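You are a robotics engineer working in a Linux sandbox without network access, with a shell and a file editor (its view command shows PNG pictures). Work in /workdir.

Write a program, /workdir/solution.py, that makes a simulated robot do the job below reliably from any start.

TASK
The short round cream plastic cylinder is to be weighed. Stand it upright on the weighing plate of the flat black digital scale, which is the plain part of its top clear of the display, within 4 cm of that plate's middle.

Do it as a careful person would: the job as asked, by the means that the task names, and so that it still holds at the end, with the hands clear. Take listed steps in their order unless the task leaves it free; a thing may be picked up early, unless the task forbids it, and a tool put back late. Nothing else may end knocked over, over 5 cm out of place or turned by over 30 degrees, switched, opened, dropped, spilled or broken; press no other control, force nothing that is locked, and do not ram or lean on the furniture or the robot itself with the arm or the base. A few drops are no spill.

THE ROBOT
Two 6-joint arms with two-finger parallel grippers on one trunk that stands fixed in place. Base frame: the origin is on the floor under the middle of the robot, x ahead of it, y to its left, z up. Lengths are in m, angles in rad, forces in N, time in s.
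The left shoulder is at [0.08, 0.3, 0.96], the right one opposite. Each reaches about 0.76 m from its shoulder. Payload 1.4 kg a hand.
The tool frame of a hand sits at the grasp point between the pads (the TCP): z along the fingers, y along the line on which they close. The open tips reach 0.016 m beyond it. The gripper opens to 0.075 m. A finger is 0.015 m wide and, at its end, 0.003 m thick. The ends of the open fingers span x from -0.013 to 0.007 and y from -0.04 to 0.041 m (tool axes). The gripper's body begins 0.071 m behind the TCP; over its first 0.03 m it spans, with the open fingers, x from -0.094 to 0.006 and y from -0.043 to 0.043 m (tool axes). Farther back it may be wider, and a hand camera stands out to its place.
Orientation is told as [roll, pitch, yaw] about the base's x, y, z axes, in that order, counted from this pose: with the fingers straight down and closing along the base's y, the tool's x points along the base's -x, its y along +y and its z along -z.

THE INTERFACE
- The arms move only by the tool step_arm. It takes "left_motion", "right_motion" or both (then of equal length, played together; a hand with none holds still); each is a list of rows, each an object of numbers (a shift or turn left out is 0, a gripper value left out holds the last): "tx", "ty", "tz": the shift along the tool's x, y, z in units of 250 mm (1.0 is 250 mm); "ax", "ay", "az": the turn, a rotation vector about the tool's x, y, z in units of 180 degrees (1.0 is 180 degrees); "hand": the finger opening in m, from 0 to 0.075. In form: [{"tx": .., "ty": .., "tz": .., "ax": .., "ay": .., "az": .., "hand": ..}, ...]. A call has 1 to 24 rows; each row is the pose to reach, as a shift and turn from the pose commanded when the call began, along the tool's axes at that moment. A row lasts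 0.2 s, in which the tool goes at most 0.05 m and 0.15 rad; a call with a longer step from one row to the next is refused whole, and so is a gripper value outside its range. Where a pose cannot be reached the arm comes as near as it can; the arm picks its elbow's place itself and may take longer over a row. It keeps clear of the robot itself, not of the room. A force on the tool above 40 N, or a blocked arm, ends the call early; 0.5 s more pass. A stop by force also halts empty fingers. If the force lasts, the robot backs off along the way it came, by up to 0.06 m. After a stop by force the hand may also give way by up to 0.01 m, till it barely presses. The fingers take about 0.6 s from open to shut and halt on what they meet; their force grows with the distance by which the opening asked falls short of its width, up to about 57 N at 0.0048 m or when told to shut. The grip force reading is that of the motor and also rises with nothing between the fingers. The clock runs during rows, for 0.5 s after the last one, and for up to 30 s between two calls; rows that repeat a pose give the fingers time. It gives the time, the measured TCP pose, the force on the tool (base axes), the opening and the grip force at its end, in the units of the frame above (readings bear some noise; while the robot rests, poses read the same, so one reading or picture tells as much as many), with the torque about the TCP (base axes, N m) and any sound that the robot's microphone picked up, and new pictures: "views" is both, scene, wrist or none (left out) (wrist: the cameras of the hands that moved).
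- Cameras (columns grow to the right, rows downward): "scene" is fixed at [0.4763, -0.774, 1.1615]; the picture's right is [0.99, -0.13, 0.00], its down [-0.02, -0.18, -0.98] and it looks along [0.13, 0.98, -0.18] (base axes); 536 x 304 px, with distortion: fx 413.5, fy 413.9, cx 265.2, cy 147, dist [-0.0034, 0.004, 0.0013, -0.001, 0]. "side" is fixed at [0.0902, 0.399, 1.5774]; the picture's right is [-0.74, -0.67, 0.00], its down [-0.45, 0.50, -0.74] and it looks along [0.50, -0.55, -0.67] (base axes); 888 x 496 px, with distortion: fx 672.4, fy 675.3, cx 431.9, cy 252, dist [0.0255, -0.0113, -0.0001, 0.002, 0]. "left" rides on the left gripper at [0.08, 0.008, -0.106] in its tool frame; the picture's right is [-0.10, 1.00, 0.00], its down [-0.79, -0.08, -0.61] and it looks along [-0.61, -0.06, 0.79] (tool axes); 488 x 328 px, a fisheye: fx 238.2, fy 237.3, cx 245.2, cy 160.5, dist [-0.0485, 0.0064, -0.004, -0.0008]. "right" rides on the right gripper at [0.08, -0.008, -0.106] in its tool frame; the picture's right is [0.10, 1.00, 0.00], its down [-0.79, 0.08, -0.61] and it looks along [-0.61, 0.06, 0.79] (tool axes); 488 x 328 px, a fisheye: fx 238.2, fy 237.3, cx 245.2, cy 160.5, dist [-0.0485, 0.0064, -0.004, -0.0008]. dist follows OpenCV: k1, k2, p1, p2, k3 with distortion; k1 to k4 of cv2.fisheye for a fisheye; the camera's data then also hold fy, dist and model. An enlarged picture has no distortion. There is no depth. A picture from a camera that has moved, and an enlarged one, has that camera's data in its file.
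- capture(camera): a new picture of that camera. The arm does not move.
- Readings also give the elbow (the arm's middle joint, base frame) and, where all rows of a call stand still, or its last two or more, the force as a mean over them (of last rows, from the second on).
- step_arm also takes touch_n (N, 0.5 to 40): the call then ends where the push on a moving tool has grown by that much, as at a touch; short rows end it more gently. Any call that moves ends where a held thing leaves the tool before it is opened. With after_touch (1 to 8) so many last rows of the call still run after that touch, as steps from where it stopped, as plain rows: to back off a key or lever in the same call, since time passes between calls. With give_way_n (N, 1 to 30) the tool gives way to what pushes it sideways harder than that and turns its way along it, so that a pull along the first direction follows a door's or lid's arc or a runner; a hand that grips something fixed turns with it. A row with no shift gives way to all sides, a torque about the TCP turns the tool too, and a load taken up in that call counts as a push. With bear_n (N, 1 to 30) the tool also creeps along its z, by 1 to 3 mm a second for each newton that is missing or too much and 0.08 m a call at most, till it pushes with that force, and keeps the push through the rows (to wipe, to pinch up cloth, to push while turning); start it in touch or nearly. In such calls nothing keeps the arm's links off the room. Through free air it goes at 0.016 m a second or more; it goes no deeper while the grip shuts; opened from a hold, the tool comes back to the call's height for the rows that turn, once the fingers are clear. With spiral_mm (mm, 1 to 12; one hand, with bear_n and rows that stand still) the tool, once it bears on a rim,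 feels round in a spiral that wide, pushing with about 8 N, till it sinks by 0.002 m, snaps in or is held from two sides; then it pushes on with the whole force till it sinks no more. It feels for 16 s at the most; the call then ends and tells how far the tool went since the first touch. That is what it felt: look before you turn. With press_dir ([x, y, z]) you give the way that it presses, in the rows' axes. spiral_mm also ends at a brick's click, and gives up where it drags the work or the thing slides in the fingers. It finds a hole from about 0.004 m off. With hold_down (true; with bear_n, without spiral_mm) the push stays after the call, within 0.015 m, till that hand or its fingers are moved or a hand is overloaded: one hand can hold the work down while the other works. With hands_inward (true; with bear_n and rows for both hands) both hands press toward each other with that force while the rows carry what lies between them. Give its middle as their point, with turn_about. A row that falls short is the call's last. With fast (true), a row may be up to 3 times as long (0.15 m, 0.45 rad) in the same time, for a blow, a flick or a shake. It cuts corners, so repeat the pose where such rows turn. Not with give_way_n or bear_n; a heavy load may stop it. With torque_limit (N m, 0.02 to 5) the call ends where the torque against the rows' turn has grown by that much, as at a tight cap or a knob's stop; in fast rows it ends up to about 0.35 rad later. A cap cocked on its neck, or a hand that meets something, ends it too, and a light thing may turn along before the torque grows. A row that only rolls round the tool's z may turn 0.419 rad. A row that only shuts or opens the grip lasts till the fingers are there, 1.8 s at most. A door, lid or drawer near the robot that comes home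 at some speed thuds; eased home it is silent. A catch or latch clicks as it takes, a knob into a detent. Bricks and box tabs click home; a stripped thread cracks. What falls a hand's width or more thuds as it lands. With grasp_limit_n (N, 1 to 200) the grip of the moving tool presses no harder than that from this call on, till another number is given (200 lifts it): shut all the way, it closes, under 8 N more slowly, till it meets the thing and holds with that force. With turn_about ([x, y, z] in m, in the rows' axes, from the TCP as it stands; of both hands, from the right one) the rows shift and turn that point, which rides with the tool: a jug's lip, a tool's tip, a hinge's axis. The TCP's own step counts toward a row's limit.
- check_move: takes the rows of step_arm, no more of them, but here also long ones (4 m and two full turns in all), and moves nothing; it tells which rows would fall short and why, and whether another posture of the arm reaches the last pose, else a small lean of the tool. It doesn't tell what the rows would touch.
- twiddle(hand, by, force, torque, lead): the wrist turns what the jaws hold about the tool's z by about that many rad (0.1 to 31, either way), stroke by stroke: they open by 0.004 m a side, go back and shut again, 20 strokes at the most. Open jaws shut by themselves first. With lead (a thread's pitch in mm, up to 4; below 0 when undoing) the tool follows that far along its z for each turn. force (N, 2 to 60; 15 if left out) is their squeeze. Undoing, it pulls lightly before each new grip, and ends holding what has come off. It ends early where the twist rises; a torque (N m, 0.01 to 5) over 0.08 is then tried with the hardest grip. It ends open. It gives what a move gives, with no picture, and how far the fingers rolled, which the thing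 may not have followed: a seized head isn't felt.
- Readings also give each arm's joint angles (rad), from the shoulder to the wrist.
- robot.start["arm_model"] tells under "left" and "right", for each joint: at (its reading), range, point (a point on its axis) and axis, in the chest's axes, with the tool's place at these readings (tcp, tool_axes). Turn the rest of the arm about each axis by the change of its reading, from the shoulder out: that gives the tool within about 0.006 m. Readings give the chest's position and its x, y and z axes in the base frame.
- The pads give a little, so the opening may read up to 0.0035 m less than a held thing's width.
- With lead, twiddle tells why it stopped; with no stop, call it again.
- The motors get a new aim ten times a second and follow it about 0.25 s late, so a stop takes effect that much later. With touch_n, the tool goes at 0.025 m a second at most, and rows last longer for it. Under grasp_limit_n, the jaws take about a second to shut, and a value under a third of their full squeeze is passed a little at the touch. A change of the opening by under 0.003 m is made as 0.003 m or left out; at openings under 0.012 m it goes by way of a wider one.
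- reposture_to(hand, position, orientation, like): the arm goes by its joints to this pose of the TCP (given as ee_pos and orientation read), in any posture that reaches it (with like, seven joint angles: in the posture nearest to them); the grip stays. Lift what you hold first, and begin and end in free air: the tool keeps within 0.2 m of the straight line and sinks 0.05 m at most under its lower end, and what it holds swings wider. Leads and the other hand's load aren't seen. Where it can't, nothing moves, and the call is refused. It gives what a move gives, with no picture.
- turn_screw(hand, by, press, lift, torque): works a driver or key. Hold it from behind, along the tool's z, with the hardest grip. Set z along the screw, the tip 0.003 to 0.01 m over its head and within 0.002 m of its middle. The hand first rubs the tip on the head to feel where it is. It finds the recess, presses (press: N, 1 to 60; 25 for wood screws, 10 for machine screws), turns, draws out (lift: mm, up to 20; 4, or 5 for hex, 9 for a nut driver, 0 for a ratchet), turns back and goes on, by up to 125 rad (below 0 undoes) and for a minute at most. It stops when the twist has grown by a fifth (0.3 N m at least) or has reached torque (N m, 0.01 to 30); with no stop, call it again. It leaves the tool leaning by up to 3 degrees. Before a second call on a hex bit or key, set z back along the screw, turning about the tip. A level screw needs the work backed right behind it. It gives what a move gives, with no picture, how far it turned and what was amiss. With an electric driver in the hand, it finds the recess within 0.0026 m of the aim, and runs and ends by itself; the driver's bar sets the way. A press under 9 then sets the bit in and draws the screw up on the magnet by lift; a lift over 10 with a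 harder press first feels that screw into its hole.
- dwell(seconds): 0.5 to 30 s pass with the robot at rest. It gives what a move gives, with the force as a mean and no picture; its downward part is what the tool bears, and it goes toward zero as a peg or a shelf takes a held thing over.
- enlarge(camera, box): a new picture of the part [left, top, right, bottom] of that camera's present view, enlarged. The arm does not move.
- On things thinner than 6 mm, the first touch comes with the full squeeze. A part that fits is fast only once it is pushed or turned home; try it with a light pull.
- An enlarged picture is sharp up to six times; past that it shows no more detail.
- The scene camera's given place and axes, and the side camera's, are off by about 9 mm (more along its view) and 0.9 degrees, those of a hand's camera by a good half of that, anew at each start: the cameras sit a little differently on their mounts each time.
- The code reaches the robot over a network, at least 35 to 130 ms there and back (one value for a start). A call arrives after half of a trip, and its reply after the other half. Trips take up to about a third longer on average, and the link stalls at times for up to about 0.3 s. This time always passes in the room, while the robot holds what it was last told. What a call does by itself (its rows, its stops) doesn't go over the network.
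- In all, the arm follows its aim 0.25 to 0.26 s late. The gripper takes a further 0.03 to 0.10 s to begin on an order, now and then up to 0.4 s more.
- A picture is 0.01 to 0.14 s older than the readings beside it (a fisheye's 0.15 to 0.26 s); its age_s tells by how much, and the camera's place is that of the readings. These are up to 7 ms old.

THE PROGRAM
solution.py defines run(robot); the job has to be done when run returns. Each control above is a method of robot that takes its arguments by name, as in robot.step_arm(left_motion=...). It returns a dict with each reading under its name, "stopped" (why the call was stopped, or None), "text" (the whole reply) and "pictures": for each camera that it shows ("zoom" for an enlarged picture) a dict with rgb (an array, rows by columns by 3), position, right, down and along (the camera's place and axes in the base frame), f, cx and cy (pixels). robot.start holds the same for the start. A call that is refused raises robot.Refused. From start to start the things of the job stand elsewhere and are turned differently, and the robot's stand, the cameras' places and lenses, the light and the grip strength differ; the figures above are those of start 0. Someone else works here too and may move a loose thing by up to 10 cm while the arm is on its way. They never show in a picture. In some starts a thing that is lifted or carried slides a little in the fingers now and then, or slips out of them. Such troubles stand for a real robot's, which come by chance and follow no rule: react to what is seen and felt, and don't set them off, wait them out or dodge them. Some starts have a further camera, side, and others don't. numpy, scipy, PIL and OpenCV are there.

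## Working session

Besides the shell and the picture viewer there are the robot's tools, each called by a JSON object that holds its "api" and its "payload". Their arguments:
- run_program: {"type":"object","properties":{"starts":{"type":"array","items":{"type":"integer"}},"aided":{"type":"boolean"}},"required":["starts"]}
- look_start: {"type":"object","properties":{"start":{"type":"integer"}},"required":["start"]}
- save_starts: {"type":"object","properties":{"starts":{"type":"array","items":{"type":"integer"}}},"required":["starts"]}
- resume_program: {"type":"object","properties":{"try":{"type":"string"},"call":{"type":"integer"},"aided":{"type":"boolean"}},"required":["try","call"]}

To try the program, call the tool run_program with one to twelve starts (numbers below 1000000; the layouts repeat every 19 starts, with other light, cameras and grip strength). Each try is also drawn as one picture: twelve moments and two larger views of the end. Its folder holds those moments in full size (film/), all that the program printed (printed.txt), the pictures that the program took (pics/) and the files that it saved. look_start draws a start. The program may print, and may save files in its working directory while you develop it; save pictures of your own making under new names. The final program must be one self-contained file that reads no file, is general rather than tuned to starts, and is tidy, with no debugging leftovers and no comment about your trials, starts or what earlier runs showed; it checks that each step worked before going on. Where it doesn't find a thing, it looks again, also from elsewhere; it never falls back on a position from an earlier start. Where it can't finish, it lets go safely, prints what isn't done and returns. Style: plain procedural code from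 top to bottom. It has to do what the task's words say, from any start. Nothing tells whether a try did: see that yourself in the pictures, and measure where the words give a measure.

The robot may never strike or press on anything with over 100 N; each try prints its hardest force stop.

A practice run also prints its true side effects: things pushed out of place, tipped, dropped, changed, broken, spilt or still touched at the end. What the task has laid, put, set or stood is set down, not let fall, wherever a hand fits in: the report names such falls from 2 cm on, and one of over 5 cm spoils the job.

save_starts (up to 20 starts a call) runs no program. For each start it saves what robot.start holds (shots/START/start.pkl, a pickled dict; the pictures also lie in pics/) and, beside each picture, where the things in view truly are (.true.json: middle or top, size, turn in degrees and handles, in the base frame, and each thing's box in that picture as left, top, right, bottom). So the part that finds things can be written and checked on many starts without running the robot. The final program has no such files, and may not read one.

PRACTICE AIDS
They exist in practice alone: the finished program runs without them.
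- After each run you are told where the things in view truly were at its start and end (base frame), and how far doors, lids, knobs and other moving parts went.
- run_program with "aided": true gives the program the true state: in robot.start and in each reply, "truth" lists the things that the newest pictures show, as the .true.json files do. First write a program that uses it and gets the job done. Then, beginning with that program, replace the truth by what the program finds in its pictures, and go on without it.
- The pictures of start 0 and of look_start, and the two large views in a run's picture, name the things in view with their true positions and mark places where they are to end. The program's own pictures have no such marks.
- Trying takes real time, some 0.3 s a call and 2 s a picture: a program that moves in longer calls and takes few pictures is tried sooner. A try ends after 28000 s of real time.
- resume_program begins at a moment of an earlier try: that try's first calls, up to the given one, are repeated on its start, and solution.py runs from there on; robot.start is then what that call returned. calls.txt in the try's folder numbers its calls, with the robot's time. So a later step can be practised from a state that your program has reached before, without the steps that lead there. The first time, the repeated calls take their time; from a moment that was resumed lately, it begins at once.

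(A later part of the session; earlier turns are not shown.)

```bash
cd /workdir; grep -v "^ " runs/008_start15/dev.txt | cut -c1-220 | head -80
```

```text
find_scale left [631.8  70.4 880.7] yaw 1 trim [0.0 0.0 0.0] cam [0.8 4.5 0.4] true [620.0  68.0 878.0]
find_cylinder left [1.57 0.90 z1.63] [ 568.6 -198.3  871.7] ax [-0.0 -1.7] rel [-118.7 -218.2  240.5] true [ 550.0 -200.0  877.0]
plan right strain 46 spot [-52.0  48.0   0.0] lean 39
plan left strain inf spot [  0.0 104.0   0.0] lean inf
find_scale right [617.3  72.8 880.7] yaw 2 trim [0.0 0.0 0.0] cam [-1.9 -1.1 -5.2] true [620.0  68.0 878.0]
find_cylinder right [1.64 z1.64] [ 559.3 -192.9  876.0] ax [ 1.7 -1.1] rel [  46.9 -131.1  151.0] true [ 550.0 -200.0  877.0]
plan right strain 46 spot [-52.0  48.0   0.0] lean 39
find_cylinder right [1.69 z1.72] [ 555.2 -198.9  878.9] ax [ 0.1 -0.1] rel [ 14.4  -7.5 103.1] true [ 550.0 -200.0  877.0]
plan right strain 46 spot [-52.0  48.0   0.0] lean 39
find_cylinder right [1.70 z1.70] [ 555.0 -200.7  878.5] ax [-0.1 -0.0] rel [24.5 -1.3 69.7] true [ 550.0 -200.0  877.0]
plan right strain 46 spot [-52.0  48.0   0.0] lean 39
find_cylinder right [1.69 z1.67] [ 554.3 -201.6  878.0] ax [0.4 0.1] rel [23.7 -1.6 40.7] true [ 550.0 -200.0  877.0]
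approach True trim [-0.6 -0.8  0.3] cam [-1.5 -1.9 -5.2]
plan right strain 46 spot [-52.0  48.0   0.0] lean 39
pick_up True
carry True
carry True
find_scale right [623.4  71.4 881.5] yaw 2 trim [-0.6 -0.8  0.3] cam [-1.5 -1.9 -5.2] true [620.0  68.0 878.0]
carry True
lower True expected 906.6 true [566.0  15.0 895.0]
transfer True
find_scale right [616.0  69.8 886.5] yaw 1 trim [-0.6 -0.8  0.3] cam [-1.5 -1.9 -5.2] true [620.0  68.0 878.0]
find_cylinder right [1.62 1.09 0.88 0.87 z1.64] [571.1  21.1 902.1] ax [-0.4 -0.7] rel [-52.2  52.1 185.0] true [566.0  15.0 895.0]
plan left strain 38 spot [  0.0 104.0   0.0] lean 38
plan right strain 49 spot [-52.0  48.0   0.0] lean 42
find_scale left None trim [ 0.1  1.7 -0.1] cam [0.7 4.9 0.5] true [620.0  68.0 878.0]
find_cylinder left [1.51 0.84 0.80 z1.45] [574.7  17.5 894.5] ax [ 1.3 -2.9] rel [-46.0 -18.7 187.0] true [566.0  15.0 895.0]
find_scale left None trim [ 0.1  1.7 -0.1] cam [0.4 4.5 1.1] true [620.0  68.0 878.0]
find_scale left None trim [ 0.1  1.7 -0.1] cam [0.4 4.5 1.1] true [620.0  68.0 878.0]
find_scale left None trim [ 0.1  1.7 -0.1] cam [0.4 4.5 1.1] true [620.0  68.0 878.0]
find_scale left None trim [ 0.1  1.7 -0.1] cam [0.4 4.5 1.1] true [620.0  68.0 878.0]
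find_scale right [609.7  72.4 893.2] yaw 3 trim [-0.9 -1.8  0.5] cam [-1.5 -1.9 -5.2] true [620.0  68.0 878.0]
find_cylinder right [1.64 1.05 0.97 z1.66] [570.8  25.7 903.4] ax [-1.2 -1.3] rel [-65.8  59.6 184.5] true [566.0  15.0 895.0]
plan right strain 51 spot [-52.0  48.0   0.0] lean 44
find_cylinder right [1.68 z1.67] [572.5  22.1 899.7] ax [-1.3 -1.6] rel [ 30.5  -1.5 117.0] true [566.0  15.0 895.0]
plan right strain 48 spot [-52.0  48.0   0.0] lean 41
find_cylinder right [1.67 z1.66] [570.7  16.7 897.3] ax [-0.9 -0.6] rel [26.5 -3.5 69.6] true [566.0  15.0 895.0]
plan right strain 46 spot [-52.0  48.0   0.0] lean 39
find_cylinder right [1.59 z1.53] [571.1  14.4 897.1] ax [-0.2 -0.1] rel [18.3 -4.6 41.1] true [566.0  15.0 895.0]
approach True trim [-0.7  0.7  0.2] cam [-1.5 -1.9 -5.2]
plan right strain 46 spot [-52.0  48.0   0.0] lean 39
pick_up True
carry True
carry True
find_scale right [623.5  71.8 880.3] yaw 2 trim [-0.7  0.7  0.2] cam [-1.5 -1.9 -5.2] true [620.0  68.0 878.0]
carry True
lower True expected 904.1 true [570.0  16.0 895.0]
transfer True
find_scale right [615.5  70.5 880.3] yaw 1 trim [-0.7  0.7  0.2] cam [-1.5 -1.9 -5.2] true [620.0  68.0 878.0]
find_cylinder right [1.64 0.90 z1.66] [572.6  21.3 899.2] ax [0.3 0.3] rel [-52.7  53.8 189.8] true [570.0  16.0 895.0]
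plan left strain 38 spot [  0.0 104.0   0.0] lean 38
plan right strain 47 spot [-52.0  48.0   0.0] lean 40
find_scale left None trim [ 0.1  1.7 -0.1] cam [0.4 4.5 1.1] true [620.0  68.0 878.0]
find_cylinder left [1.12 1.14 0.83 1.02] None true [570.0  16.0 895.0]
find_scale left None trim [ 0.1  1.7 -0.1] cam [0.4 4.5 1.1] true [620.0  68.0 878.0]
find_cylinder left [1.60 0.88 z1.52] [586.4  23.7 887.6] ax [ 1.0 -2.7] rel [ -72.2 -180.1  183.2] true [570.0  16.0 895.0]
find_scale left None trim [ 0.1  1.7 -0.1] cam [0.4 4.5 1.1] true [620.0  68.0 878.0]
find_scale left None trim [ 0.1  1.7 -0.1] cam [0.4 4.5 1.1] true [620.0  68.0 878.0]
find_scale left None trim [ 0.1  1.7 -0.1] cam [0.4 4.5 1.1] true [620.0  68.0 878.0]
find_scale right [615.0  74.3 884.5] yaw 2 trim [-0.8 -0.6  0.2] cam [-1.5 -1.9 -5.2] true [620.0  68.0 878.0]
find_cylinder right [1.66 1.06 z1.64] [572.7  25.2 899.7] ax [-0.3 -0.4] rel [-66.3  58.6 188.4] true [570.0  16.0 895.0]
plan right strain 49 spot [-52.0  48.0   0.0] lean 42
find_cylinder right [1.67 z1.66] [575.5  21.6 898.4] ax [-0.6 -0.8] rel [ 24.2  -2.9 116.9] true [570.0  16.0 895.0]
plan right strain 47 spot [-52.0  48.0   0.0] lean 40
find_cylinder right [1.65 z1.65] [575.7  16.9 897.2] ax [-0.5 -0.2] rel [28.5 -5.0 70.5] true [570.0  16.0 895.0]
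plan right strain 47 spot [-52.0  48.0   0.0] lean 40
find_cylinder right [1.59 z1.54] [575.3  15.1 897.6] ax [-0.8 -0.1] rel [21.4 -0.3 35.4] true [570.0  16.0 895.0]
approach True trim [-1.0  1.1  0.4] cam [-1.5 -1.9 -5.2]
plan right strain 46 spot [-52.0  48.0   0.0] lean 39
pick_up True
carry True
carry True
find_scale right [622.0  71.2 880.3] yaw 2 trim [-1.0  1.1  0.4] cam [-1.5 -1.9 -5.2] true [620.0  68.0 878.0]
carry True
lower True expected 907.9 true [568.0  15.0 898.0]
transfer True
find_scale right [615.9  71.3 878.1] yaw 2 trim [-1.0  1.1  0.4] cam [-1.5 -1.9 -5.2] true [620.0  68.0 878.0]
find_cylinder right [1.65 z1.62] [571.7  20.3 897.8] ax [0.3 0.4] rel [-47.8  53.4 189.7] true [569.0  16.0 895.0]
plan left strain 38 spot [  0.0 104.0   0.0] lean 38
plan right strain 47 spot [-52.0  48.0   0.0] lean 40
```

```bash
cd /workdir; cat part1.py
```

```text
"""Stand the cream cylinder upright on the middle of the scale's weighing plate.

The hand cameras find the cylinder by its outline and the scale by its display and lettering.
A hand is never quite where it is read, so every approach ends with a look from close by and
all places are taken relative to the fingers. Lengths are in m, angles in rad.
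"""
import cv2
import numpy as np
from scipy.ndimage import gaussian_filter1d
from scipy.optimize import least_squares
from scipy.spatial.transform import Rotation

UP = np.array([0.0, 0.0, 1.0])
BENCH_Z = 0.86  # working height; it only bounds the search, true heights are measured

# The cylinder: a body with a slightly wider head.
HEIGHT, HEAD_RADIUS, BODY_RADIUS, CHAMFER = 0.034, 0.022, 0.0187, 0.001

# The scale, in its own axes: origin in the middle of the display, y toward the plate.
SCALE_HEIGHT = 0.018
SCALE_BODY = np.array([[-0.085, -0.024], [0.085, 0.196]])
PLATE_MIDDLE = np.array([0.0, 0.104, 0.0])
DISPLAY_HALF = np.array([0.031, 0.0125])
LETTERING_Y = 0.177

# A finger's edges as its hand's camera sees them, in tool axes, with the hand open.
OPEN = 0.075
FINGER_Z = [-0.034, -0.024, -0.014, -0.004, 0.006, 0.013]
FINGER_PAD_X = [-0.0429, -0.0364, -0.0302, -0.0249, -0.0174, -0.0111]
FINGER_BACK_Y = [0.0516, 0.0473, 0.0432, 0.0415, 0.0400, 0.0375]
FINGER_BACK_X = 0.0065

# The arms. Bearings count from straight ahead, leans from fingers straight down to outward.
FINGERS_DOWN = np.diag([-1.0, 1.0, -1.0])
WRIST = np.array([-0.043, 0.0, -0.24])  # in tool axes
CAMERA = np.array([0.08, 0.0, -0.106])  # in tool axes
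CAMERA_CLEARANCE = 0.02
ARM_SPAN = 0.497  # shoulder to wrist, a little short of full stretch
LEANS = np.radians(np.arange(32, 57))
PARKED = (0.0, 0.38, 0.31)  # bearing toward the other arm, distance from the base, lean
LOOKOUTS = [(0.47, 0.46, 0.5), (0.17, 0.42, 0.42), (0.73, 0.46, 0.5), (-0.14, 0.42, 0.42), (0.4, 0.4, 0.35)]

# The job.
GRIP_HEIGHT = 0.026  # of the TCP over the cylinder's foot
HOVERS = [(0.06, 0.09), (0.025, 0.06), (0.01, 0.036)]  # back from and over the grip
CARRY_GAP = 0.024  # between the carried foot and the plate
CLEAR, FAINT = 1.36, 1.0  # how clearly the cylinder has to show anywhere, and where it is known to be
NEAR_ENOUGH = 0.025
ATTEMPTS = 12


# ---------------------------------------------------------------- geometry

def unit(v):
    return v / np.linalg.norm(v, axis=-1, keepdims=True)


def grid(*ticks):
    """All combinations of the given ticks, one to a row."""
    return np.stack(np.meshgrid(*ticks, indexing="ij"), -1).reshape(-1, len(ticks))


def tilt_to(axis):
    """The shortest turn that takes the vertical to this axis."""
    return Rotation.align_vectors([axis], [UP])[0].as_matrix()


def turn_z(angle):
    return Rotation.from_euler("z", angle).as_matrix()


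def project(view, points):
    """Pixels of base-frame points, in a fisheye picture or an enlarged one."""
    local = (points - view["eye"]) @ view["axes"].T
    across, depth = local[..., :2], local[..., 2:]
    if view["dist"] is None:
        return view["centre"] + view["focal"] * across / np.maximum(depth, 1e-3)
    radius = np.linalg.norm(across, axis=-1, keepdims=True) + 1e-12
    angle = np.minimum(np.arctan2(radius, depth), 1.5)
    bent = angle * np.polyval([*view["dist"][::-1], 1], angle ** 2)
    return view["centre"] + view["focal"] * across * bent / radius


def rays(view, pixels):
    """Base-frame directions of pixels in a fisheye picture."""
    across = (pixels - view["centre"]) / view["focal"]
    bent = np.linalg.norm(across, axis=-1, keepdims=True) + 1e-12
    angle = bent
    for _ in range(8):
        angle = np.minimum(bent / np.polyval([*view["dist"][::-1], 1], angle ** 2), 1.5)
    return np.concatenate([across / bent * np.sin(angle), np.cos(angle)], -1) @ view["axes"]


def pixel_size(view, point):
    """What one pixel spans at this point."""
    step = unit(np.cross(point - view["eye"], UP)) * 1e-3
    return 1e-3 / (np.linalg.norm(project(view, point + step) - project(view, point)) + 1e-6)


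def in_picture(view, points):
    pixels = project(view, points)
    return np.all((pixels > 1) & (pixels < np.array(view["rgb"].shape[1::-1]) - 2), -1)


# ---------------------------------------------------------------- fitting shapes to pictures

def sample(view, image, points):
    """The values of a one-channel image where the given points appear."""
    pixels = project(view, points).reshape(-1, 2).astype(np.float32)
    rows = np.resize(pixels, (len(pixels) // 1000 + 1, 1000, 2))
    values = cv2.remap(image, rows, None, cv2.INTER_LINEAR, borderMode=cv2.BORDER_REPLICATE)
    return values.ravel()[:len(pixels)].reshape(points.shape[:-1])


def paleness(view, blur):
    """High for white, cream and pale grey, low for dark or strongly coloured things."""
    rgb = cv2.GaussianBlur(view["rgb"].astype(np.float32), (0, 0), blur)
    return rgb.min(2) - 0.6 * np.ptp(rgb, axis=2)


def sight_normals(view, points, tangents, outward):
    """Outward directions across edges, square to the lines of sight."""
    normals = unit(np.cross(tangents, points - view["eye"]))
    return normals * np.sign(np.sum(normals * outward, -1, keepdims=True))


def snap(view, edges_of, guess, spread, widths, tolerance):
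    """Fit a pale shape to the picture.

    edges_of(parameters) gives points on its edges with their tangents and outward directions.
    Returns the parameters and, for each point, whether a clear edge lies there.
    """
    fit = np.array(guess, float)
    pixel = pixel_size(view, fit[:3])
    for width in widths:
        width = max(width, 2.5 * pixel)
        image = paleness(view, max(0.6, 0.12 * width / pixel))
        points, tangents, outward = edges_of(fit)
        normals = sight_normals(view, points, tangents, outward)
        offsets = np.linspace(-width, width, 41)
        profiles = sample(view, image, points[:, None] + offsets[:, None] * normals[:, None])
        fall = -gaussian_filter1d(profiles, 2.5, order=1, mode="nearest")
        best = np.argmax(fall * np.exp(-0.5 * (offsets / width) ** 2), 1)
        clear = (20 * fall[np.arange(len(best)), best] > 15) & in_picture(view, points)
        found = points + offsets[best, None] * normals
        planes = sight_normals(view, found, tangents, normals)

        def gaps(parameters):
            return np.sum((edges_of(parameters)[0] - found) * planes, 1)

        def misfit(parameters):
            edges = gaps(parameters)[clear] / (0.15 * width)
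            return np.r_[np.sign(edges) * np.sqrt(np.log1p(edges ** 2)), (parameters - guess) / spread]

        fit = least_squares(misfit, fit, x_scale=spread, max_nfev=12).x
    return fit, clear & (np.abs(gaps(fit)) < max(tolerance, 0.8 * pixel))


# ---------------------------------------------------------------- the cylinder

def cylinder_edges(eye, centres, axis):
    """The outline of cylinders with these centres: foot, top and flanks."""
    sight = eye - centres
    rise = sight @ axis
    flat = sight - rise[:, None] * axis
    near = unit(flat)
    graze = np.arccos(np.minimum(HEAD_RADIUS / np.linalg.norm(flat, axis=1), 0.95))[:, None]
    arc = np.linspace(-0.9, 0.9, 14)
    near_arc, far_arc = arc * graze, np.pi + arc * (np.pi - graze)
    angles = np.concatenate([np.where(rise[:, None] > -HEIGHT / 2, near_arc, far_arc),
                             np.where(rise[:, None] > HEIGHT / 2, far_arc, near_arc),
                             np.tile([-1, 1], 7) * graze], 1)[..., None]
    radii = np.repeat([BODY_RADIUS - CHAMFER, HEAD_RADIUS - CHAMFER, BODY_RADIUS, HEAD_RADIUS], [14, 14, 8, 6])
    heights = np.r_[np.zeros(14), np.full(14, HEIGHT),
                    np.repeat([0.003, 0.007, 0.011, 0.015, 0.026, 0.0285, 0.031], 2)] - HEIGHT / 2
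    spokes = np.cos(angles) * near[:, None] + np.sin(angles) * np.cross(axis, near)[:, None]
    outward = radii[:, None] * spokes + heights[:, None] * axis
    tangents = np.cross(axis, spokes)
    tangents[:, 28:] = axis
    return centres[:, None] + outward, tangents, outward


def outline_contrast(view, image, centres, axis, gap):
    """How much paler the picture is just inside each outline than just outside, up to 1."""
    points, tangents, outward = cylinder_edges(view["eye"], centres, axis)
    across = gap * sight_normals(view, points, tangents, outward)
    inside, outside = sample(view, image, points - across), sample(view, image, points + across)
    step = (inside - outside) / (np.abs(np.median(inside, 1, keepdims=True)) + 25)
    return np.mean(step / (np.abs(step) + 0.25), 1)


def best_overlap(view, centre):
    """The place within about a centimetre of this one where an upright cylinder matches best."""
    sight = centre - view["eye"]
    side = unit(np.cross(sight, UP))
    basis = np.array([side, np.cross(unit(sight), side), sight / 0.05])
    for step in (0.002, 0.001):
        image = paleness(view, max(0.7, 0.6 * step / pixel_size(view, centre)))
        trials = centre + step * grid(*[np.arange(-4, 5)] * 3) @ basis
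        centre = trials[np.argmax(outline_contrast(view, image, trials, UP, 1.5 * step))]
    return centre


def fit_cylinder(view, centre, axis, firm):
    """Centre and axis of a cylinder close to this guess, and how clearly it shows (up to about 1.7).

    A firm guess is held to, so that pale things behind the cylinder can't draw the fit away.
    """
    frame = tilt_to(axis)

    def axis_of(fit):
        return frame @ Rotation.from_rotvec([fit[3], fit[4], 0]).apply(UP)

    def edges_of(fit):
        return [part[0] for part in cylinder_edges(view["eye"], fit[None, :3], axis_of(fit))]

    spread = np.repeat([0.0015, 0.01] if firm else [0.03, 0.1], [3, 2])
    fit, shown = snap(view, edges_of, np.r_[centre, 0, 0], spread, (0.003, 0.002, 0.0015, 0.0015), 0.0006)
    centre, axis, image = fit[:3], axis_of(fit), paleness(view, 0.8)
    if np.median(sample(view, image, centre + 0.006 * grid(*[[-1, 0, 1]] * 3))) < 70:
        return centre, axis, 0.0
    return centre, axis, shown.mean() + outline_contrast(view, image, centre[None], axis, 0.002)[0]


def cylinder_guesses(view, count=5):
    """The places near working height that look most like a standing cylinder, best first."""
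    image = paleness(view, 1.2)
    pixels = grid(np.arange(4, image.shape[1] - 4, 3), np.arange(4, image.shape[0] - 4, 3))
    sights = rays(view, pixels[image[pixels[:, 1], pixels[:, 0]] > 40])
    ranges = 0.1 * 1.15 ** np.arange(14)
    centres = view["eye"] + (sights[:, None] * ranges[:, None]).reshape(-1, 3)
    allowed = 0.03 + 0.09 * np.tile(ranges, len(sights))
    centres = centres[np.abs(centres[:, 2] - BENCH_Z - HEIGHT / 2) < allowed]
    if len(centres) == 0:
        return []
    scores = outline_contrast(view, image, centres, UP, 0.004)
    sights = unit(centres - view["eye"])
    guesses = []
    while len(guesses) < count and scores.max() > 0.3:
        best = np.argmax(scores)
        guesses.append(centres[best])
        apart = 0.03 / np.linalg.norm(centres[best] - view["eye"])
        scores[np.linalg.norm(sights - sights[best], axis=1) < apart] = -1
    return guesses


# ---------------------------------------------------------------- the scale

def display_edges():
    """Points round the display, with tangents and outward directions, in the scale's axes."""
    points, outward = [], []
    for axis, count in enumerate((5, 9)):
        for sign in (-1, 1):
            for along in np.linspace(-0.8, 0.8, count + 2)[1:-1]:
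                normal = sign * np.eye(3)[axis]
                points.append((normal + along * np.eye(3)[1 - axis]) * [*DISPLAY_HALF, 0])
                outward.append(normal)
    return np.array(points), np.cross(UP, outward), np.array(outward)


def pale_patches(view, height):
    """Pale patches on the level plane at this height: middle, long direction, length, width, fill."""
    cell = 0.0015
    ticks = np.arange(-0.6, 0.6, cell)
    origin = np.r_[view["eye"][:2], height]
    points = origin + grid(ticks, ticks, [0])
    top = (sample(view, paleness(view, 0.6), points) * in_picture(view, points)).reshape(len(ticks), -1)
    top = cv2.morphologyEx(top, cv2.MORPH_CLOSE, np.ones((3, 3)))
    patches = []
    for level in (45, 65, 90, 120, 160):
        for contour in cv2.findContours(np.uint8(top > level), cv2.RETR_EXTERNAL, cv2.CHAIN_APPROX_SIMPLE)[0]:
            corners = cv2.boxPoints(cv2.minAreaRect(contour))[:, ::-1] * cell + ticks[0]
            sides = sorted([corners[1] - corners[0], corners[2] - corners[1]], key=np.linalg.norm)
            width, length = np.linalg.norm(sides, axis=1)
            if 0.015 < length < 0.12 and width > 0:
                patches.append({"middle": origin + np.r_[corners.mean(0), 0],
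                                "along": np.r_[sides[1] / length, 0],
                                "length": length + cell, "width": width + cell,
                                "fill": cv2.contourArea(contour) * cell ** 2 / (length * width)})
    return patches


def scale_guesses(view, height):
    """Pairs of patches that could be display and lettering: origin, axes, middle of the lettering."""
    patches = pale_patches(view, height)
    guesses = []
    for display in patches:
        size = np.sqrt(display["length"] * display["width"] / np.prod(2 * DISPLAY_HALF))
        if not (0.6 < size < 1.6 and 1.5 < display["length"] / display["width"] < 4.2 and display["fill"] > 0.7):
            continue
        origin = view["eye"] + (display["middle"] - view["eye"]) / size
        for across in (display["along"], -display["along"]):
            axes = np.c_[across, np.cross(UP, across), UP]
            for mark in patches:
                offset = (mark["middle"] - display["middle"]) @ axes / size
                if (np.linalg.norm(offset - [0, LETTERING_Y, 0]) < 0.06 and abs(mark["along"] @ across) > 0.85
                        and 0.025 < mark["length"] / size < 0.06 and mark["width"] / size < 0.018):
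                    guesses.append((origin, axes, mark["middle"]))
    return guesses


def fit_scale(view, origin, axes, lettering, tilt):
    """Origin and axes of a scale near this guess, and how badly it fits. It may seem tilted by about tilt."""
    guess, spread = np.r_[origin, 0, 0, 0], np.array([0.04, 0.04, 0.04, tilt, tilt, 0.15])
    edges = display_edges()

    def axes_of(fit):
        return axes @ Rotation.from_rotvec(fit[3:]).as_matrix()

    def edges_of(fit):
        points, tangents, outward = (part @ axes_of(fit).T for part in edges)
        return fit[:3] + points, tangents, outward

    fit, shown = snap(view, edges_of, guess, spread, (0.005, 0.003, 0.002), 0.0008)
    marks = np.vstack([np.c_[grid([-1, 1], [-1, 1]) * DISPLAY_HALF, np.zeros(4)], [0, LETTERING_Y, 0]])
    seen = unit(np.vstack([fit[:3] + marks[:4] @ axes_of(fit).T, lettering]) - view["eye"])

    def misfit(parameters):
        sights = parameters[:3] + marks @ axes_of(parameters).T - view["eye"]
        gaps = np.cross(seen, sights) / np.array([0.0006] * 4 + [0.0012])[:, None]
        return np.r_[gaps.ravel(), (parameters - guess) / spread]

    result = least_squares(misfit, fit, x_scale=spread)
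    return result.x[:3], axes_of(result.x), 2 * result.cost + 80 * (1 - shown.mean())


def looks_like_scale(view, origin, axes):
    """Whether display and lettering are bright and nearly colourless, on a black face."""
    channels = cv2.split(np.float32(view["rgb"]))

    def colour(points, percentile):
        return np.percentile([sample(view, part, origin + points @ axes.T) for part in channels], percentile, 1)

    row = np.linspace(-1, 1, 9)
    rim, _, outward = display_edges()
    display = colour(grid(0.028 * row, 0.01 * row, [0]), 60)
    lettering = colour(grid(0.015 * row, [LETTERING_Y], [0]), 60)
    round_display = colour(rim + 0.008 * outward, 65)
    round_lettering = colour(grid(0.04 * row, [LETTERING_Y - 0.018, LETTERING_Y + 0.014], [0]), 60)
    plate = colour(PLATE_MIDDLE + grid(0.07 * row, 0.07 * row, [0]), 30)
    return (max(round_display.mean(), plate.mean()) < 0.47 * display.mean()
            and round_lettering.mean() < 0.65 * lettering.mean()
            and np.ptp(display) < 0.24 * display.max() and lettering[0] < 1.25 * lettering[2])


# ---------------------------------------------------------------- the camera's seat on its hand

def edge_strength(rgb):
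    light = np.log(cv2.GaussianBlur(rgb.astype(np.float32), (0, 0), 1) + 10)
    slope = np.hypot(cv2.Sobel(light, -1, 1, 0), cv2.Sobel(light, -1, 0, 1))
    return np.minimum(np.linalg.norm(slope, axis=2), 2)


def camera_offset(view, tcp, axes, strength):
    """How far the camera sits from its given place, in tool axes, told by the open fingers' edges."""
    z = np.linspace(FINGER_Z[0], FINGER_Z[-1], 16)
    pad = np.c_[np.interp(z, FINGER_Z, FINGER_PAD_X), np.full(16, OPEN / 2), z]
    back = np.c_[np.full(16, FINGER_BACK_X), np.interp(z, FINGER_Z, FINGER_BACK_Y), z]
    edges = np.vstack([pad, back, pad * [1, -1, 1], back * [1, -1, 1]])
    ridges = strength - cv2.GaussianBlur(strength, (0, 0), 5)
    offset = np.zeros(3)
    for step, count, blur in ((0.0015, 11, 1.2), (0.0004, 5, 0.7)):
        trials = offset + step * grid(*[np.arange(-count, count + 1)] * 3)
        values = sample(view, cv2.GaussianBlur(ridges, (0, 0), blur), tcp + (edges - trials[:, None]) @ axes.T)
        offset = trials[np.argmax(np.minimum(values, 0.3).mean(1))]
    return offset
```

```bash
cd /workdir; cat part2.py; cat devtail.py; cat build.sh; cat rp.py; cat show.py; cat t14.py
```

```text
# ---------------------------------------------------------------- moving an arm

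def new_arm(robot, side):
    """An arm's state. Its trim turns the hand as read into the hand as it truly stands."""
    joints = np.array(robot.start["arm_model"][side]["point"]) + robot.start["chest position"]
    arm = {"side": side, "inward": -np.sign(joints[0, 1]), "base": np.r_[joints[0, :2], joints[1, 2]],
           "shoulder": np.linalg.norm((joints[1] - joints[0])[:2]), "trim": np.eye(3),
           "camera_offset": np.zeros(3), "edges": [edge_strength(robot.start["pictures"][side]["rgb"])]}
    read(arm, robot.start)
    return arm


def read(arm, reply):
    side = arm["side"]
    arm["tcp"] = np.array(reply[side + "_ee_pos"])
    arm["read_axes"] = Rotation.from_euler("xyz", reply[side + "_orientation"]).as_matrix() @ FINGERS_DOWN
    arm["width"] = reply[side + "_width"]


def true_axes(arm):
    return arm["read_axes"] @ arm["trim"]


def outward_at(arm, point):
    """The level direction from the arm's base to a point."""
    return unit((point - arm["base"]) * [1, 1, 0])


def hand_axes(arm, point, lean):
    """The hand's axes for working at a point: fingers closing level, leaning away from the base."""
    x, y, _ = outward_at(arm, point)
    return Rotation.from_euler("xyz", [0, -lean, np.arctan2(y, x)]).as_matrix() @ FINGERS_DOWN


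def overreach(arm, tcp, lean):
    """By how much a pose lies too far out; below zero if it is in reach."""
    wrist = tcp + hand_axes(arm, tcp, lean) @ arm["trim"].T @ WRIST - arm["base"]
    return np.hypot(*wrist[:2]) - arm["shoulder"] - np.sqrt(max(ARM_SPAN ** 2 - wrist[2] ** 2, 0))


def step(robot, arm, tcp, lean, **options):
    """One straight move, ending short of the point if that is out of reach. Returns why it stopped."""
    tcp = tcp - max(overreach(arm, tcp, lean) - 0.004, 0) * outward_at(arm, tcp)
    shift = arm["read_axes"].T @ (tcp - arm["tcp"])
    turn = Rotation.from_matrix(arm["read_axes"].T @ hand_axes(arm, tcp, lean) @ arm["trim"].T).as_rotvec()
    count = int(min(np.ceil(max(np.linalg.norm(shift) / 0.025, np.linalg.norm(turn) / 0.1, 2)), 23))
    whole = np.r_[shift / 0.25, turn / np.pi]
    rows = [dict(zip(("tx", "ty", "tz", "ax", "ay", "az"), (whole * min(k / count, 1)).tolist()))
            for k in range(1, count + 2)]
    reply = robot.step_arm(**{arm["side"] + "_motion": rows}, **options)
    read(arm, reply)
    arm["miss"] = np.linalg.norm(tcp - arm["tcp"])
    return reply["stopped"]


def go(robot, arm, tcp, lean, within=0.015):
    """Move there, repeating the move while the soft joints fall short. False if something stopped it."""
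    for _ in range(5):
        if step(robot, arm, tcp, lean):
            return False
        if arm["miss"] < within:
            break
    return True


def set_fingers(robot, arm, opening):
    read(arm, robot.step_arm(**{arm["side"] + "_motion": [{"hand": opening}] * 3}))


def lean_of(arm):
    return np.arccos(-true_axes(arm)[2, 2])


def withdraw(robot, arm):
    """Bring the hand up and a little back, clear of everything on the bench."""
    if arm["tcp"][2] < BENCH_Z + 0.11:
        lean = max(lean_of(arm), 0.09)
        back = (0.01 + 0.04 * np.sin(lean)) * outward_at(arm, arm["tcp"])
        go(robot, arm, np.r_[(arm["tcp"] - back)[:2], BENCH_Z + 0.14], lean)


def go_high(robot, arm, inward, radius, lean):
    """Go to a pose well over the bench."""
    withdraw(robot, arm)
    bearing = inward * arm["inward"]
    tcp = np.r_[arm["base"][:2] + radius * np.array([np.cos(bearing), np.sin(bearing)]), BENCH_Z + 0.17]
    if np.linalg.norm(tcp - arm["tcp"]) > 0.02:
        go(robot, arm, tcp, lean)


# ---------------------------------------------------------------- looking

def view_of(arm, picture):
    """A picture with its camera placed by the hand's true axes."""
    level = true_axes(arm) @ arm["read_axes"].T
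    left, _, right = np.linalg.svd([picture["right"], picture["down"], picture["along"]])
    eye = arm["tcp"] + level @ (picture["position"] - arm["tcp"]) + true_axes(arm) @ arm["camera_offset"]
    return {"rgb": picture["rgb"], "eye": eye, "axes": left @ right @ level.T,
            "focal": np.array([picture["f"], picture.get("fy", picture["f"])]),
            "centre": np.array([picture["cx"], picture["cy"]]),
            "dist": picture["dist"] if picture.get("model") == "fisheye" else None}


def look(robot, arm):
    """Take a picture with the hand at rest. The first few also tell where its camera sits."""
    read(arm, robot.dwell(seconds=0.5))
    arm["picture"] = robot.capture(camera=arm["side"])["pictures"][arm["side"]]
    if len(arm["edges"]) < 4 and arm["width"] > OPEN - 0.002:
        arm["edges"].append(edge_strength(arm["picture"]["rgb"]))
        arm["camera_offset"] = np.zeros(3)
        arm["camera_offset"] = camera_offset(view_of(arm, arm["picture"]), arm["tcp"], true_axes(arm),
                                             np.mean(arm["edges"], 0))


def look_closer(robot, arm, point):
    """An enlarged view round a point."""
    view = view_of(arm, arm["picture"])
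    half = view["focal"][0] * (0.05 / np.linalg.norm(point - view["eye"]) + 0.1)
    pixel, size = project(view, point), view["rgb"].shape[1::-1]
    box = np.r_[np.maximum(pixel - half, 0), np.minimum(pixel + half, size)].astype(int).tolist()
    return view_of(arm, robot.enlarge(camera=arm["side"], box=box)["pictures"]["zoom"])


def level_by(arm, point, up):
    """Correct the trim so that a seen direction is vertical. Returns where a seen point then lies."""
    turn = tilt_to(up).T
    arm["trim"] = arm["read_axes"].T @ turn @ true_axes(arm)
    return arm["tcp"] + turn @ (point - arm["tcp"])


def in_workspace(point):
    return 0.25 < point[0] < 0.85 and abs(point[1]) < 0.6 and abs(point[2] - BENCH_Z - 0.025) < 0.06


def find_scale(arm, height, tilt):
    """Origin and axes of the scale in the last picture, or None."""
    view = view_of(arm, arm["picture"])
    fits = [fit_scale(view, *guess, tilt) for guess in scale_guesses(view, height) if in_workspace(guess[0])]
    for origin, axes, misfit in sorted(fits, key=lambda fit: fit[2]):
        if misfit < 20 and looks_like_scale(view, origin, axes):
            return {"origin": origin, "axes": axes}
    return None


def find_cylinder(robot, arm, expected=None, known=False):
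    """Centre and axis of the standing cylinder, or None.

    The last picture proposes it; an enlarged one, taken later, has to show it in the same place.
    """
    view = view_of(arm, arm["picture"])

    def proposals():
        if expected is not None:
            yield fit_cylinder(view, best_overlap(view, expected), UP, False), False
        if known:
            yield fit_cylinder(view, expected, UP, True), True
        guesses = [best_overlap(view, guess) for guess in cylinder_guesses(view) if in_workspace(guess)]
        for fit in sorted((fit_cylinder(view, guess, UP, False) for guess in guesses), key=lambda fit: -fit[2]):
            yield fit, False

    for (first, axis, clarity), firm in proposals():
        needed = FAINT if firm else CLEAR
        if clarity > needed - 0.05 and in_workspace(first) and in_picture(view, first):
            centre, axis, second_clarity = fit_cylinder(look_closer(robot, arm, first), first, axis, firm)
            steady = np.linalg.norm(centre - first) < 0.002 + 0.04 * np.linalg.norm(first - view["eye"])
            if (clarity + second_clarity) / 2 > needed and steady and axis[2] > np.cos(0.2):
                return centre, axis
    return None


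def survey(robot, arm):
    """Look from one high pose after another. Returns the scale and the cylinder's centre, or None for each."""
    scale = cylinder = None
    for lookout in LOOKOUTS:
        go_high(robot, arm, *lookout)
        look(robot, arm)
        if scale is None and (seen := find_scale(arm, BENCH_Z + SCALE_HEIGHT, 0.07)):
            up = seen["axes"][:, 2]
            scale = {"origin": level_by(arm, seen["origin"], up), "axes": tilt_to(up).T @ seen["axes"]}
        cylinder = cylinder or find_cylinder(robot, arm)
        if scale and cylinder:
            break
    return scale, cylinder and cylinder[0]


# ---------------------------------------------------------------- planning

def on_scale(scale, local):
    return scale["origin"] + scale["axes"] @ local


def over_scale(scale, point, margin=0.0):
    local = ((point - scale["origin"]) @ scale["axes"])[:2]
    return np.all((local > SCALE_BODY[0] - margin) & (local < SCALE_BODY[1] + margin))


def floor_at(scale, point, margin=0.0):
    """The height of the scale's face or the bench under a point."""
    return scale["origin"][2] - (0 if over_scale(scale, point, margin) else SCALE_HEIGHT)


def least_lean(arm, scale, places):
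    """The least lean at which the arm can grip a cylinder at each of these places, or infinity."""
    def works(place, lean):
        tcp = np.r_[place[:2], floor_at(scale, place) + GRIP_HEIGHT]
        camera = tcp + hand_axes(arm, tcp, lean) @ CAMERA
        return (overreach(arm, tcp + 0.01 * UP, lean) < 0
                and camera[2] - floor_at(scale, camera, 0.025) > CAMERA_CLEARANCE)

    return next((lean for lean in LEANS if all(works(place, lean) for place in places)), np.inf)


def plan(arm, other, scale, cylinder):
    """Where this arm best puts the cylinder: the strain of it, the spot in the scale's axes, the lean.

    That is the plate's middle, or else a spot from which the other arm can finish the job.
    """
    middle = on_scale(scale, PLATE_MIDDLE)
    lean = least_lean(arm, scale, [cylinder, middle])
    plans = [(lean, PLATE_MIDDLE, lean)]
    corners = PLATE_MIDDLE + grid([-0.052, 0, 0.052], [-0.056, 0, 0.045], [0])
    start = (cylinder - scale["origin"]) @ scale["axes"] * [1, 1, 0]
    on_the_way = [start + part * (PLATE_MIDDLE - start) for part in np.arange(0.1, 0.8, 0.05)]
    on_the_way = [spot for spot in on_the_way if not over_scale(scale, on_scale(scale, spot), 0.06)]
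    for spots, detour in ((corners, 0.12), (on_the_way, 0.4)):
        for spot in spots:
            place = on_scale(scale, spot)
            lean = least_lean(arm, scale, [cylinder, place])
            plans.append((max(lean, least_lean(other, scale, [place, middle])) + detour, spot, lean))
    return min(plans, key=lambda option: option[0])


# ---------------------------------------------------------------- picking up and setting down

def grip_point(arm, centre):
    return centre + (GRIP_HEIGHT - HEIGHT / 2) * UP - 0.001 * outward_at(arm, centre)


def holding(arm):
    return 2 * BODY_RADIUS - 0.006 < arm["width"] < 2 * HEAD_RADIUS + 0.004


def approach(robot, arm, other, scale, centre):
    """Come down on the cylinder in stages, sighting it anew at each, and follow it if it has moved.

    Returns its centre, or None if it is lost. The hand stays away from one that is out of reach.
    """
    stage, last = 0, len(HOVERS) - 1
    for _ in range(12):
        strain, _, lean = plan(arm, other, scale, centre)
        if np.isinf(strain):
            return centre
        back, rise = HOVERS[stage]
        hover = grip_point(arm, centre) - back * outward_at(arm, centre) + rise * UP
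        if hover[2] > arm["tcp"][2] + 0.015:
            go(robot, arm, np.r_[arm["tcp"][:2], hover[2]], lean_of(arm))
        if not go(robot, arm, hover, lean, 0.006 if stage else 0.015):
            return None
        look(robot, arm)
        seen = find_cylinder(robot, arm, centre, known=stage > 0)
        if seen is None:
            look(robot, arm)
            seen = find_cylinder(robot, arm, centre, known=stage > 0)
        if seen is None and stage == 0:
            return None
        if seen is None:
            stage, last = stage - 1, 1
            continue
        before, centre = centre, level_by(arm, *seen)
        moved = np.linalg.norm(centre - before)
        if stage == last and moved < 0.006:
            return centre
        stage = 0 if moved > 0.04 else min(stage + 1, last)
    return None


def pick_up(robot, arm, centre, lean):
    """Lower the open hand round the cylinder and grip it. True if it is between the pads."""
    grip = grip_point(arm, centre)
    if not (go(robot, arm, grip + 0.014 * UP, lean, 0.006) and go(robot, arm, grip + 0.002 * UP, lean, 0.0045)):
        return False
    set_fingers(robot, arm, 0.0)
    return holding(arm)


def carry(robot, arm, tcp, lean):
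    """Take the held cylinder along a line in short legs. False if it has left the fingers."""
    start = arm["tcp"]
    legs = int(np.linalg.norm(tcp - start) / 0.05) + 1
    for leg in range(1, legs + 1):
        if not (go(robot, arm, start + (tcp - start) * leg / legs, lean, 0.008) and holding(arm)):
            return False
    return True


def lower(robot, arm, expected):
    """Lower the cylinder till the hand stops following, then ease off. True if it came to stand.

    The joints are so soft that a few centimetres of surplus push with only a few newtons.
    """
    surplus = 0.0
    for _ in range(20):
        before = arm["tcp"][2]
        drop = np.clip(before - expected - 0.008, 0.006, 0.012)
        stopped = step(robot, arm, arm["tcp"] - drop * UP, lean_of(arm))
        if not holding(arm):
            return False
        sunk = before - arm["tcp"][2]
        surplus = surplus + drop - sunk if sunk < 0.0015 else 0.0
        if stopped or surplus > (0.009 if arm["tcp"][2] < expected + 0.008 else 0.028):
            step(robot, arm, arm["tcp"] + surplus * UP, lean_of(arm))
            return holding(arm)
    return False


def transfer(robot, arm, scale, centre, spot, lean):
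    """Take the cylinder to a spot given in the scale's axes and let go. True if it was set down."""
    set_down = False
    if pick_up(robot, arm, centre, lean):
        standing = arm["tcp"][2] - floor_at(scale, centre)
        height = scale["origin"][2] + standing + CARRY_GAP
        if (carry(robot, arm, np.r_[arm["tcp"][:2], height], lean)
                and carry(robot, arm, np.r_[on_scale(scale, spot)[:2], height], lean)):
            look(robot, arm)
            place = on_scale(find_scale(arm, scale["origin"][2], 0.025) or scale, spot)
            carry(robot, arm, np.r_[place[:2], height], lean)
        if holding(arm):
            set_down = lower(robot, arm, floor_at(scale, arm["tcp"]) + standing)
        else:
            print("The cylinder slipped out of the fingers.")
            go(robot, arm, arm["tcp"] + 0.03 * UP, lean)
    set_fingers(robot, arm, OPEN)
    withdraw(robot, arm)
    return set_down


def stands_on_plate(scale, centre):
    local = (centre - scale["origin"]) @ scale["axes"] - PLATE_MIDDLE
    return np.linalg.norm(local[:2]) < NEAR_ENOUGH and abs(local[2] - HEIGHT / 2) < 0.02


def run(robot):
    arm, other = new_arm(robot, "left"), new_arm(robot, "right")
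    go_high(robot, arm, *PARKED)
    done = set_down = taken_over = False
    for _ in range(ATTEMPTS):
        go_high(robot, other, *PARKED)
        scale, centre = survey(robot, arm)
        if scale is None or centre is None:
            arm, other = other, arm
            continue
        done = set_down and stands_on_plate(scale, centre)
        if done:
            break
        if not taken_over and plan(other, arm, scale, centre)[0] < plan(arm, other, scale, centre)[0]:
            arm, other, taken_over = other, arm, True
            continue
        centre = approach(robot, arm, other, scale, centre)
        if centre is None:
            taken_over = False
            continue
        strain, spot, lean = plan(arm, other, scale, centre)
        if np.isinf(strain):
            arm, other, taken_over = other, arm, True
            continue
        set_down, taken_over = transfer(robot, arm, scale, centre, spot, lean), False
    go_high(robot, other, *PARKED)
    go_high(robot, arm, *PARKED)
    if done:
        print("The cylinder stands upright on the middle of the weighing plate.")
    else:
        print("Not done: the cylinder was not seen standing on the middle of the weighing plate.")


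# ================= dev only
import pickle as _pk
np.set_printoptions(precision=1,suppress=True,linewidth=200,floatmode='fixed')
_LOG=[]; _T={}; _F=open('dev.txt','w')
def _p(*a): print(*a,file=_F,flush=True)
class _R:
    def __init__(s,r): s.r=r; s.start=r.start; s.Refused=r.Refused; s._t(r.start)
    def _t(s,rep):
        for o in rep.get('truth') or []: _T[o['name']]=o
    def __getattr__(s,n):
        def f(**k):
            rep=getattr(s.r,n)(**k); s._t(rep); _T['n']=_T.get('n',0)+1
            if n=='step_arm':
                h='left' if 'left_motion' in k else 'right'; row=k[h+'_motion'][-1]
                _p(f"  {_T['n']:3d} t{rep['time']:.1f} {h[0]} n{len(k[h+'_motion'])} d{250*np.linalg.norm([row.get(a,0) for a in('tx','ty','tz')]):.1f}",1e3*np.array(rep[h+'_ee_pos']),np.degrees(rep[h+'_orientation']),'F',np.array(rep[h+'_force']),'w%.1f'%(1e3*rep[h+'_width']),'g%.0f'%rep[h+'_gripper_force'],{a:b for a,b in k.items() if 'motion' not in a} or '',rep['stopped'] or '',[l for l in rep['text'].split('\n') if 'sound' in l or 'heard' in l] or '')
            return rep
        return f
def _wrap(name,show):
    g=globals(); f=g[name]
    def w(*a,**k):
        pre=None
        if name in('find_cylinder','find_scale'):
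            arm=[x for x in a if isinstance(x,dict)][0]; pre={k_:v for k_,v in arm.items() if k_!='edges'}
        r=f(*a,**k); 
        if pre: _LOG.append((name,_T.get('n'),pre,a[2] if len(a)>2 and name=='find_cylinder' else a[1] if name=='find_scale' else None,r))
        _p(name,show(r,*a)); return r
    g[name]=w
def _tc():
    return 'true %s'%(1e3*np.array(_T['nylon drift']['centre'])) if 'nylon drift' in _T else ''
def _tm():
    return 'true %s'%(1e3*np.array(_T['kitchen scale pan']['top'])) if 'kitchen scale pan' in _T else ''
def _trim(arm): return np.degrees(Rotation.from_matrix(arm['trim']).as_rotvec())
_Q=[]; _fc=fit_cylinder
def fit_cylinder(v,c,a,firm):
    r=_fc(v,c,a,firm); _Q.append('%s%s%.2f'%('z' if v['dist'] is None else '','f' if firm else '',r[2])); return r
def _q():
    s=' '.join(q for q in _Q if not q.endswith('0.00')); _Q.clear(); return s
_wrap('find_cylinder',lambda r,robot,arm,*a:'%s [%s] %s %s'%(arm['side'],_q(),r and '%s ax %s rel %s'%(1e3*r[0],np.degrees(r[1][:2]),1e3*(r[0]-arm['tcp'])@true_axes(arm)),_tc()))
_wrap('find_scale',lambda r,arm,*a:'%s %s trim %s cam %s %s'%(arm['side'],r and '%s yaw %.0f'%(1e3*on_scale(r,PLATE_MIDDLE),np.degrees(np.arctan2(r['axes'][1,0],r['axes'][0,0]))),_trim(arm),1e3*arm['camera_offset'],_tm()))
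_wrap('plan',lambda r,arm,*a:'%s strain %.0f spot %s lean %.0f'%(arm['side'],np.degrees(r[0]),1e3*r[1],np.degrees(r[2])))
_wrap('approach',lambda r,robot,arm,*a:'%s trim %s cam %s'%(r is not None,_trim(arm),1e3*arm['camera_offset']))
def _snap(tag,robot,arm):
    read(arm,robot.dwell(seconds=0.5)); p=robot.capture(camera=arm['side'])['pictures'][arm['side']]
    _LOG.append((tag,_T.get('n'),dict({k:v for k,v in arm.items() if k!='edges'},picture=p),None,None)); return _tc()
_wrap('pick_up',lambda r,robot,arm,*a:r)
_wrap('carry',lambda r,robot,arm,*a:r)
_wrap('lower',lambda r,robot,arm,e:'%s expected %.1f %s'%(r,1e3*e,_snap('held',robot,arm)))
_wrap('transfer',lambda r,*a:r)
_run=run
def run(robot):
    try: _run(_R(robot))
    finally: _pk.dump(_LOG,open('log.pkl','wb'))
cd /workdir
if [ "$1" = dev ]; then cat part1.py part2.py devtail.py > solution.py; else cat part1.py part2.py > solution.py; fi
python -m py_compile solution.py && wc -l solution.py
import pickle,glob,json,re
exec(open('/workdir/part1.py').read()+open('/workdir/part2.py').read())
from montage import montage
np.set_printoptions(precision=1,suppress=True,linewidth=200,floatmode='fixed')
def log(run): return pickle.load(open(f'/workdir/runs/{run}/log.pkl','rb'))
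def draw(v,c,a,up=1,col=(0,0,255),im=None):
    if im is None: im=cv2.resize(v['rgb'][...,::-1],None,fx=up,fy=up,interpolation=cv2.INTER_CUBIC)
    for q in project(v,cylinder_edges(v['eye'],c[None],a)[0][0]): 
        q=(q+.5)*up-.5; cv2.circle(im,(int(round(q[0]*8)),int(round(q[1]*8))),12,col,-1,cv2.LINE_AA,3)
    return im
import sys,glob
from montage import montage
run=sys.argv[1]; ids=sys.argv[2:]
fs=[]
for i in ids:
    if '_' in i and not i[0].isdigit() or ':' in i: run,i=i.split(':')
    fs+=sorted(glob.glob(f'/workdir/runs/{run}/pics/{int(i):03d}_*.png'))
montage(fs,'/workdir/v/a.png',3,1,[f.split('/')[-3][4:]+' '+f.split('/')[-1][:-4] for f in fs])
from rp import *
import sys
ims=[];lab=[];seen=set()
for run in sys.argv[1:]:
    for name,n,arm,x,r in log(run):
        if name in('find_cylinder','find_scale') and (r is None or name=='find_scale' and r['origin'][1]<-.2):
            k=(run,name,arm['side'],tuple((arm['tcp']/0.03).round()))
            if k in seen: continue
            seen.add(k)
            ims.append(arm['picture']['rgb'][...,::-1].copy()); lab.append(f'{run[4:]} {n} {name} {arm["side"]}')
montage(ims[:12],'v/a.png',3,1,lab[:12]); print(len(ims))
```

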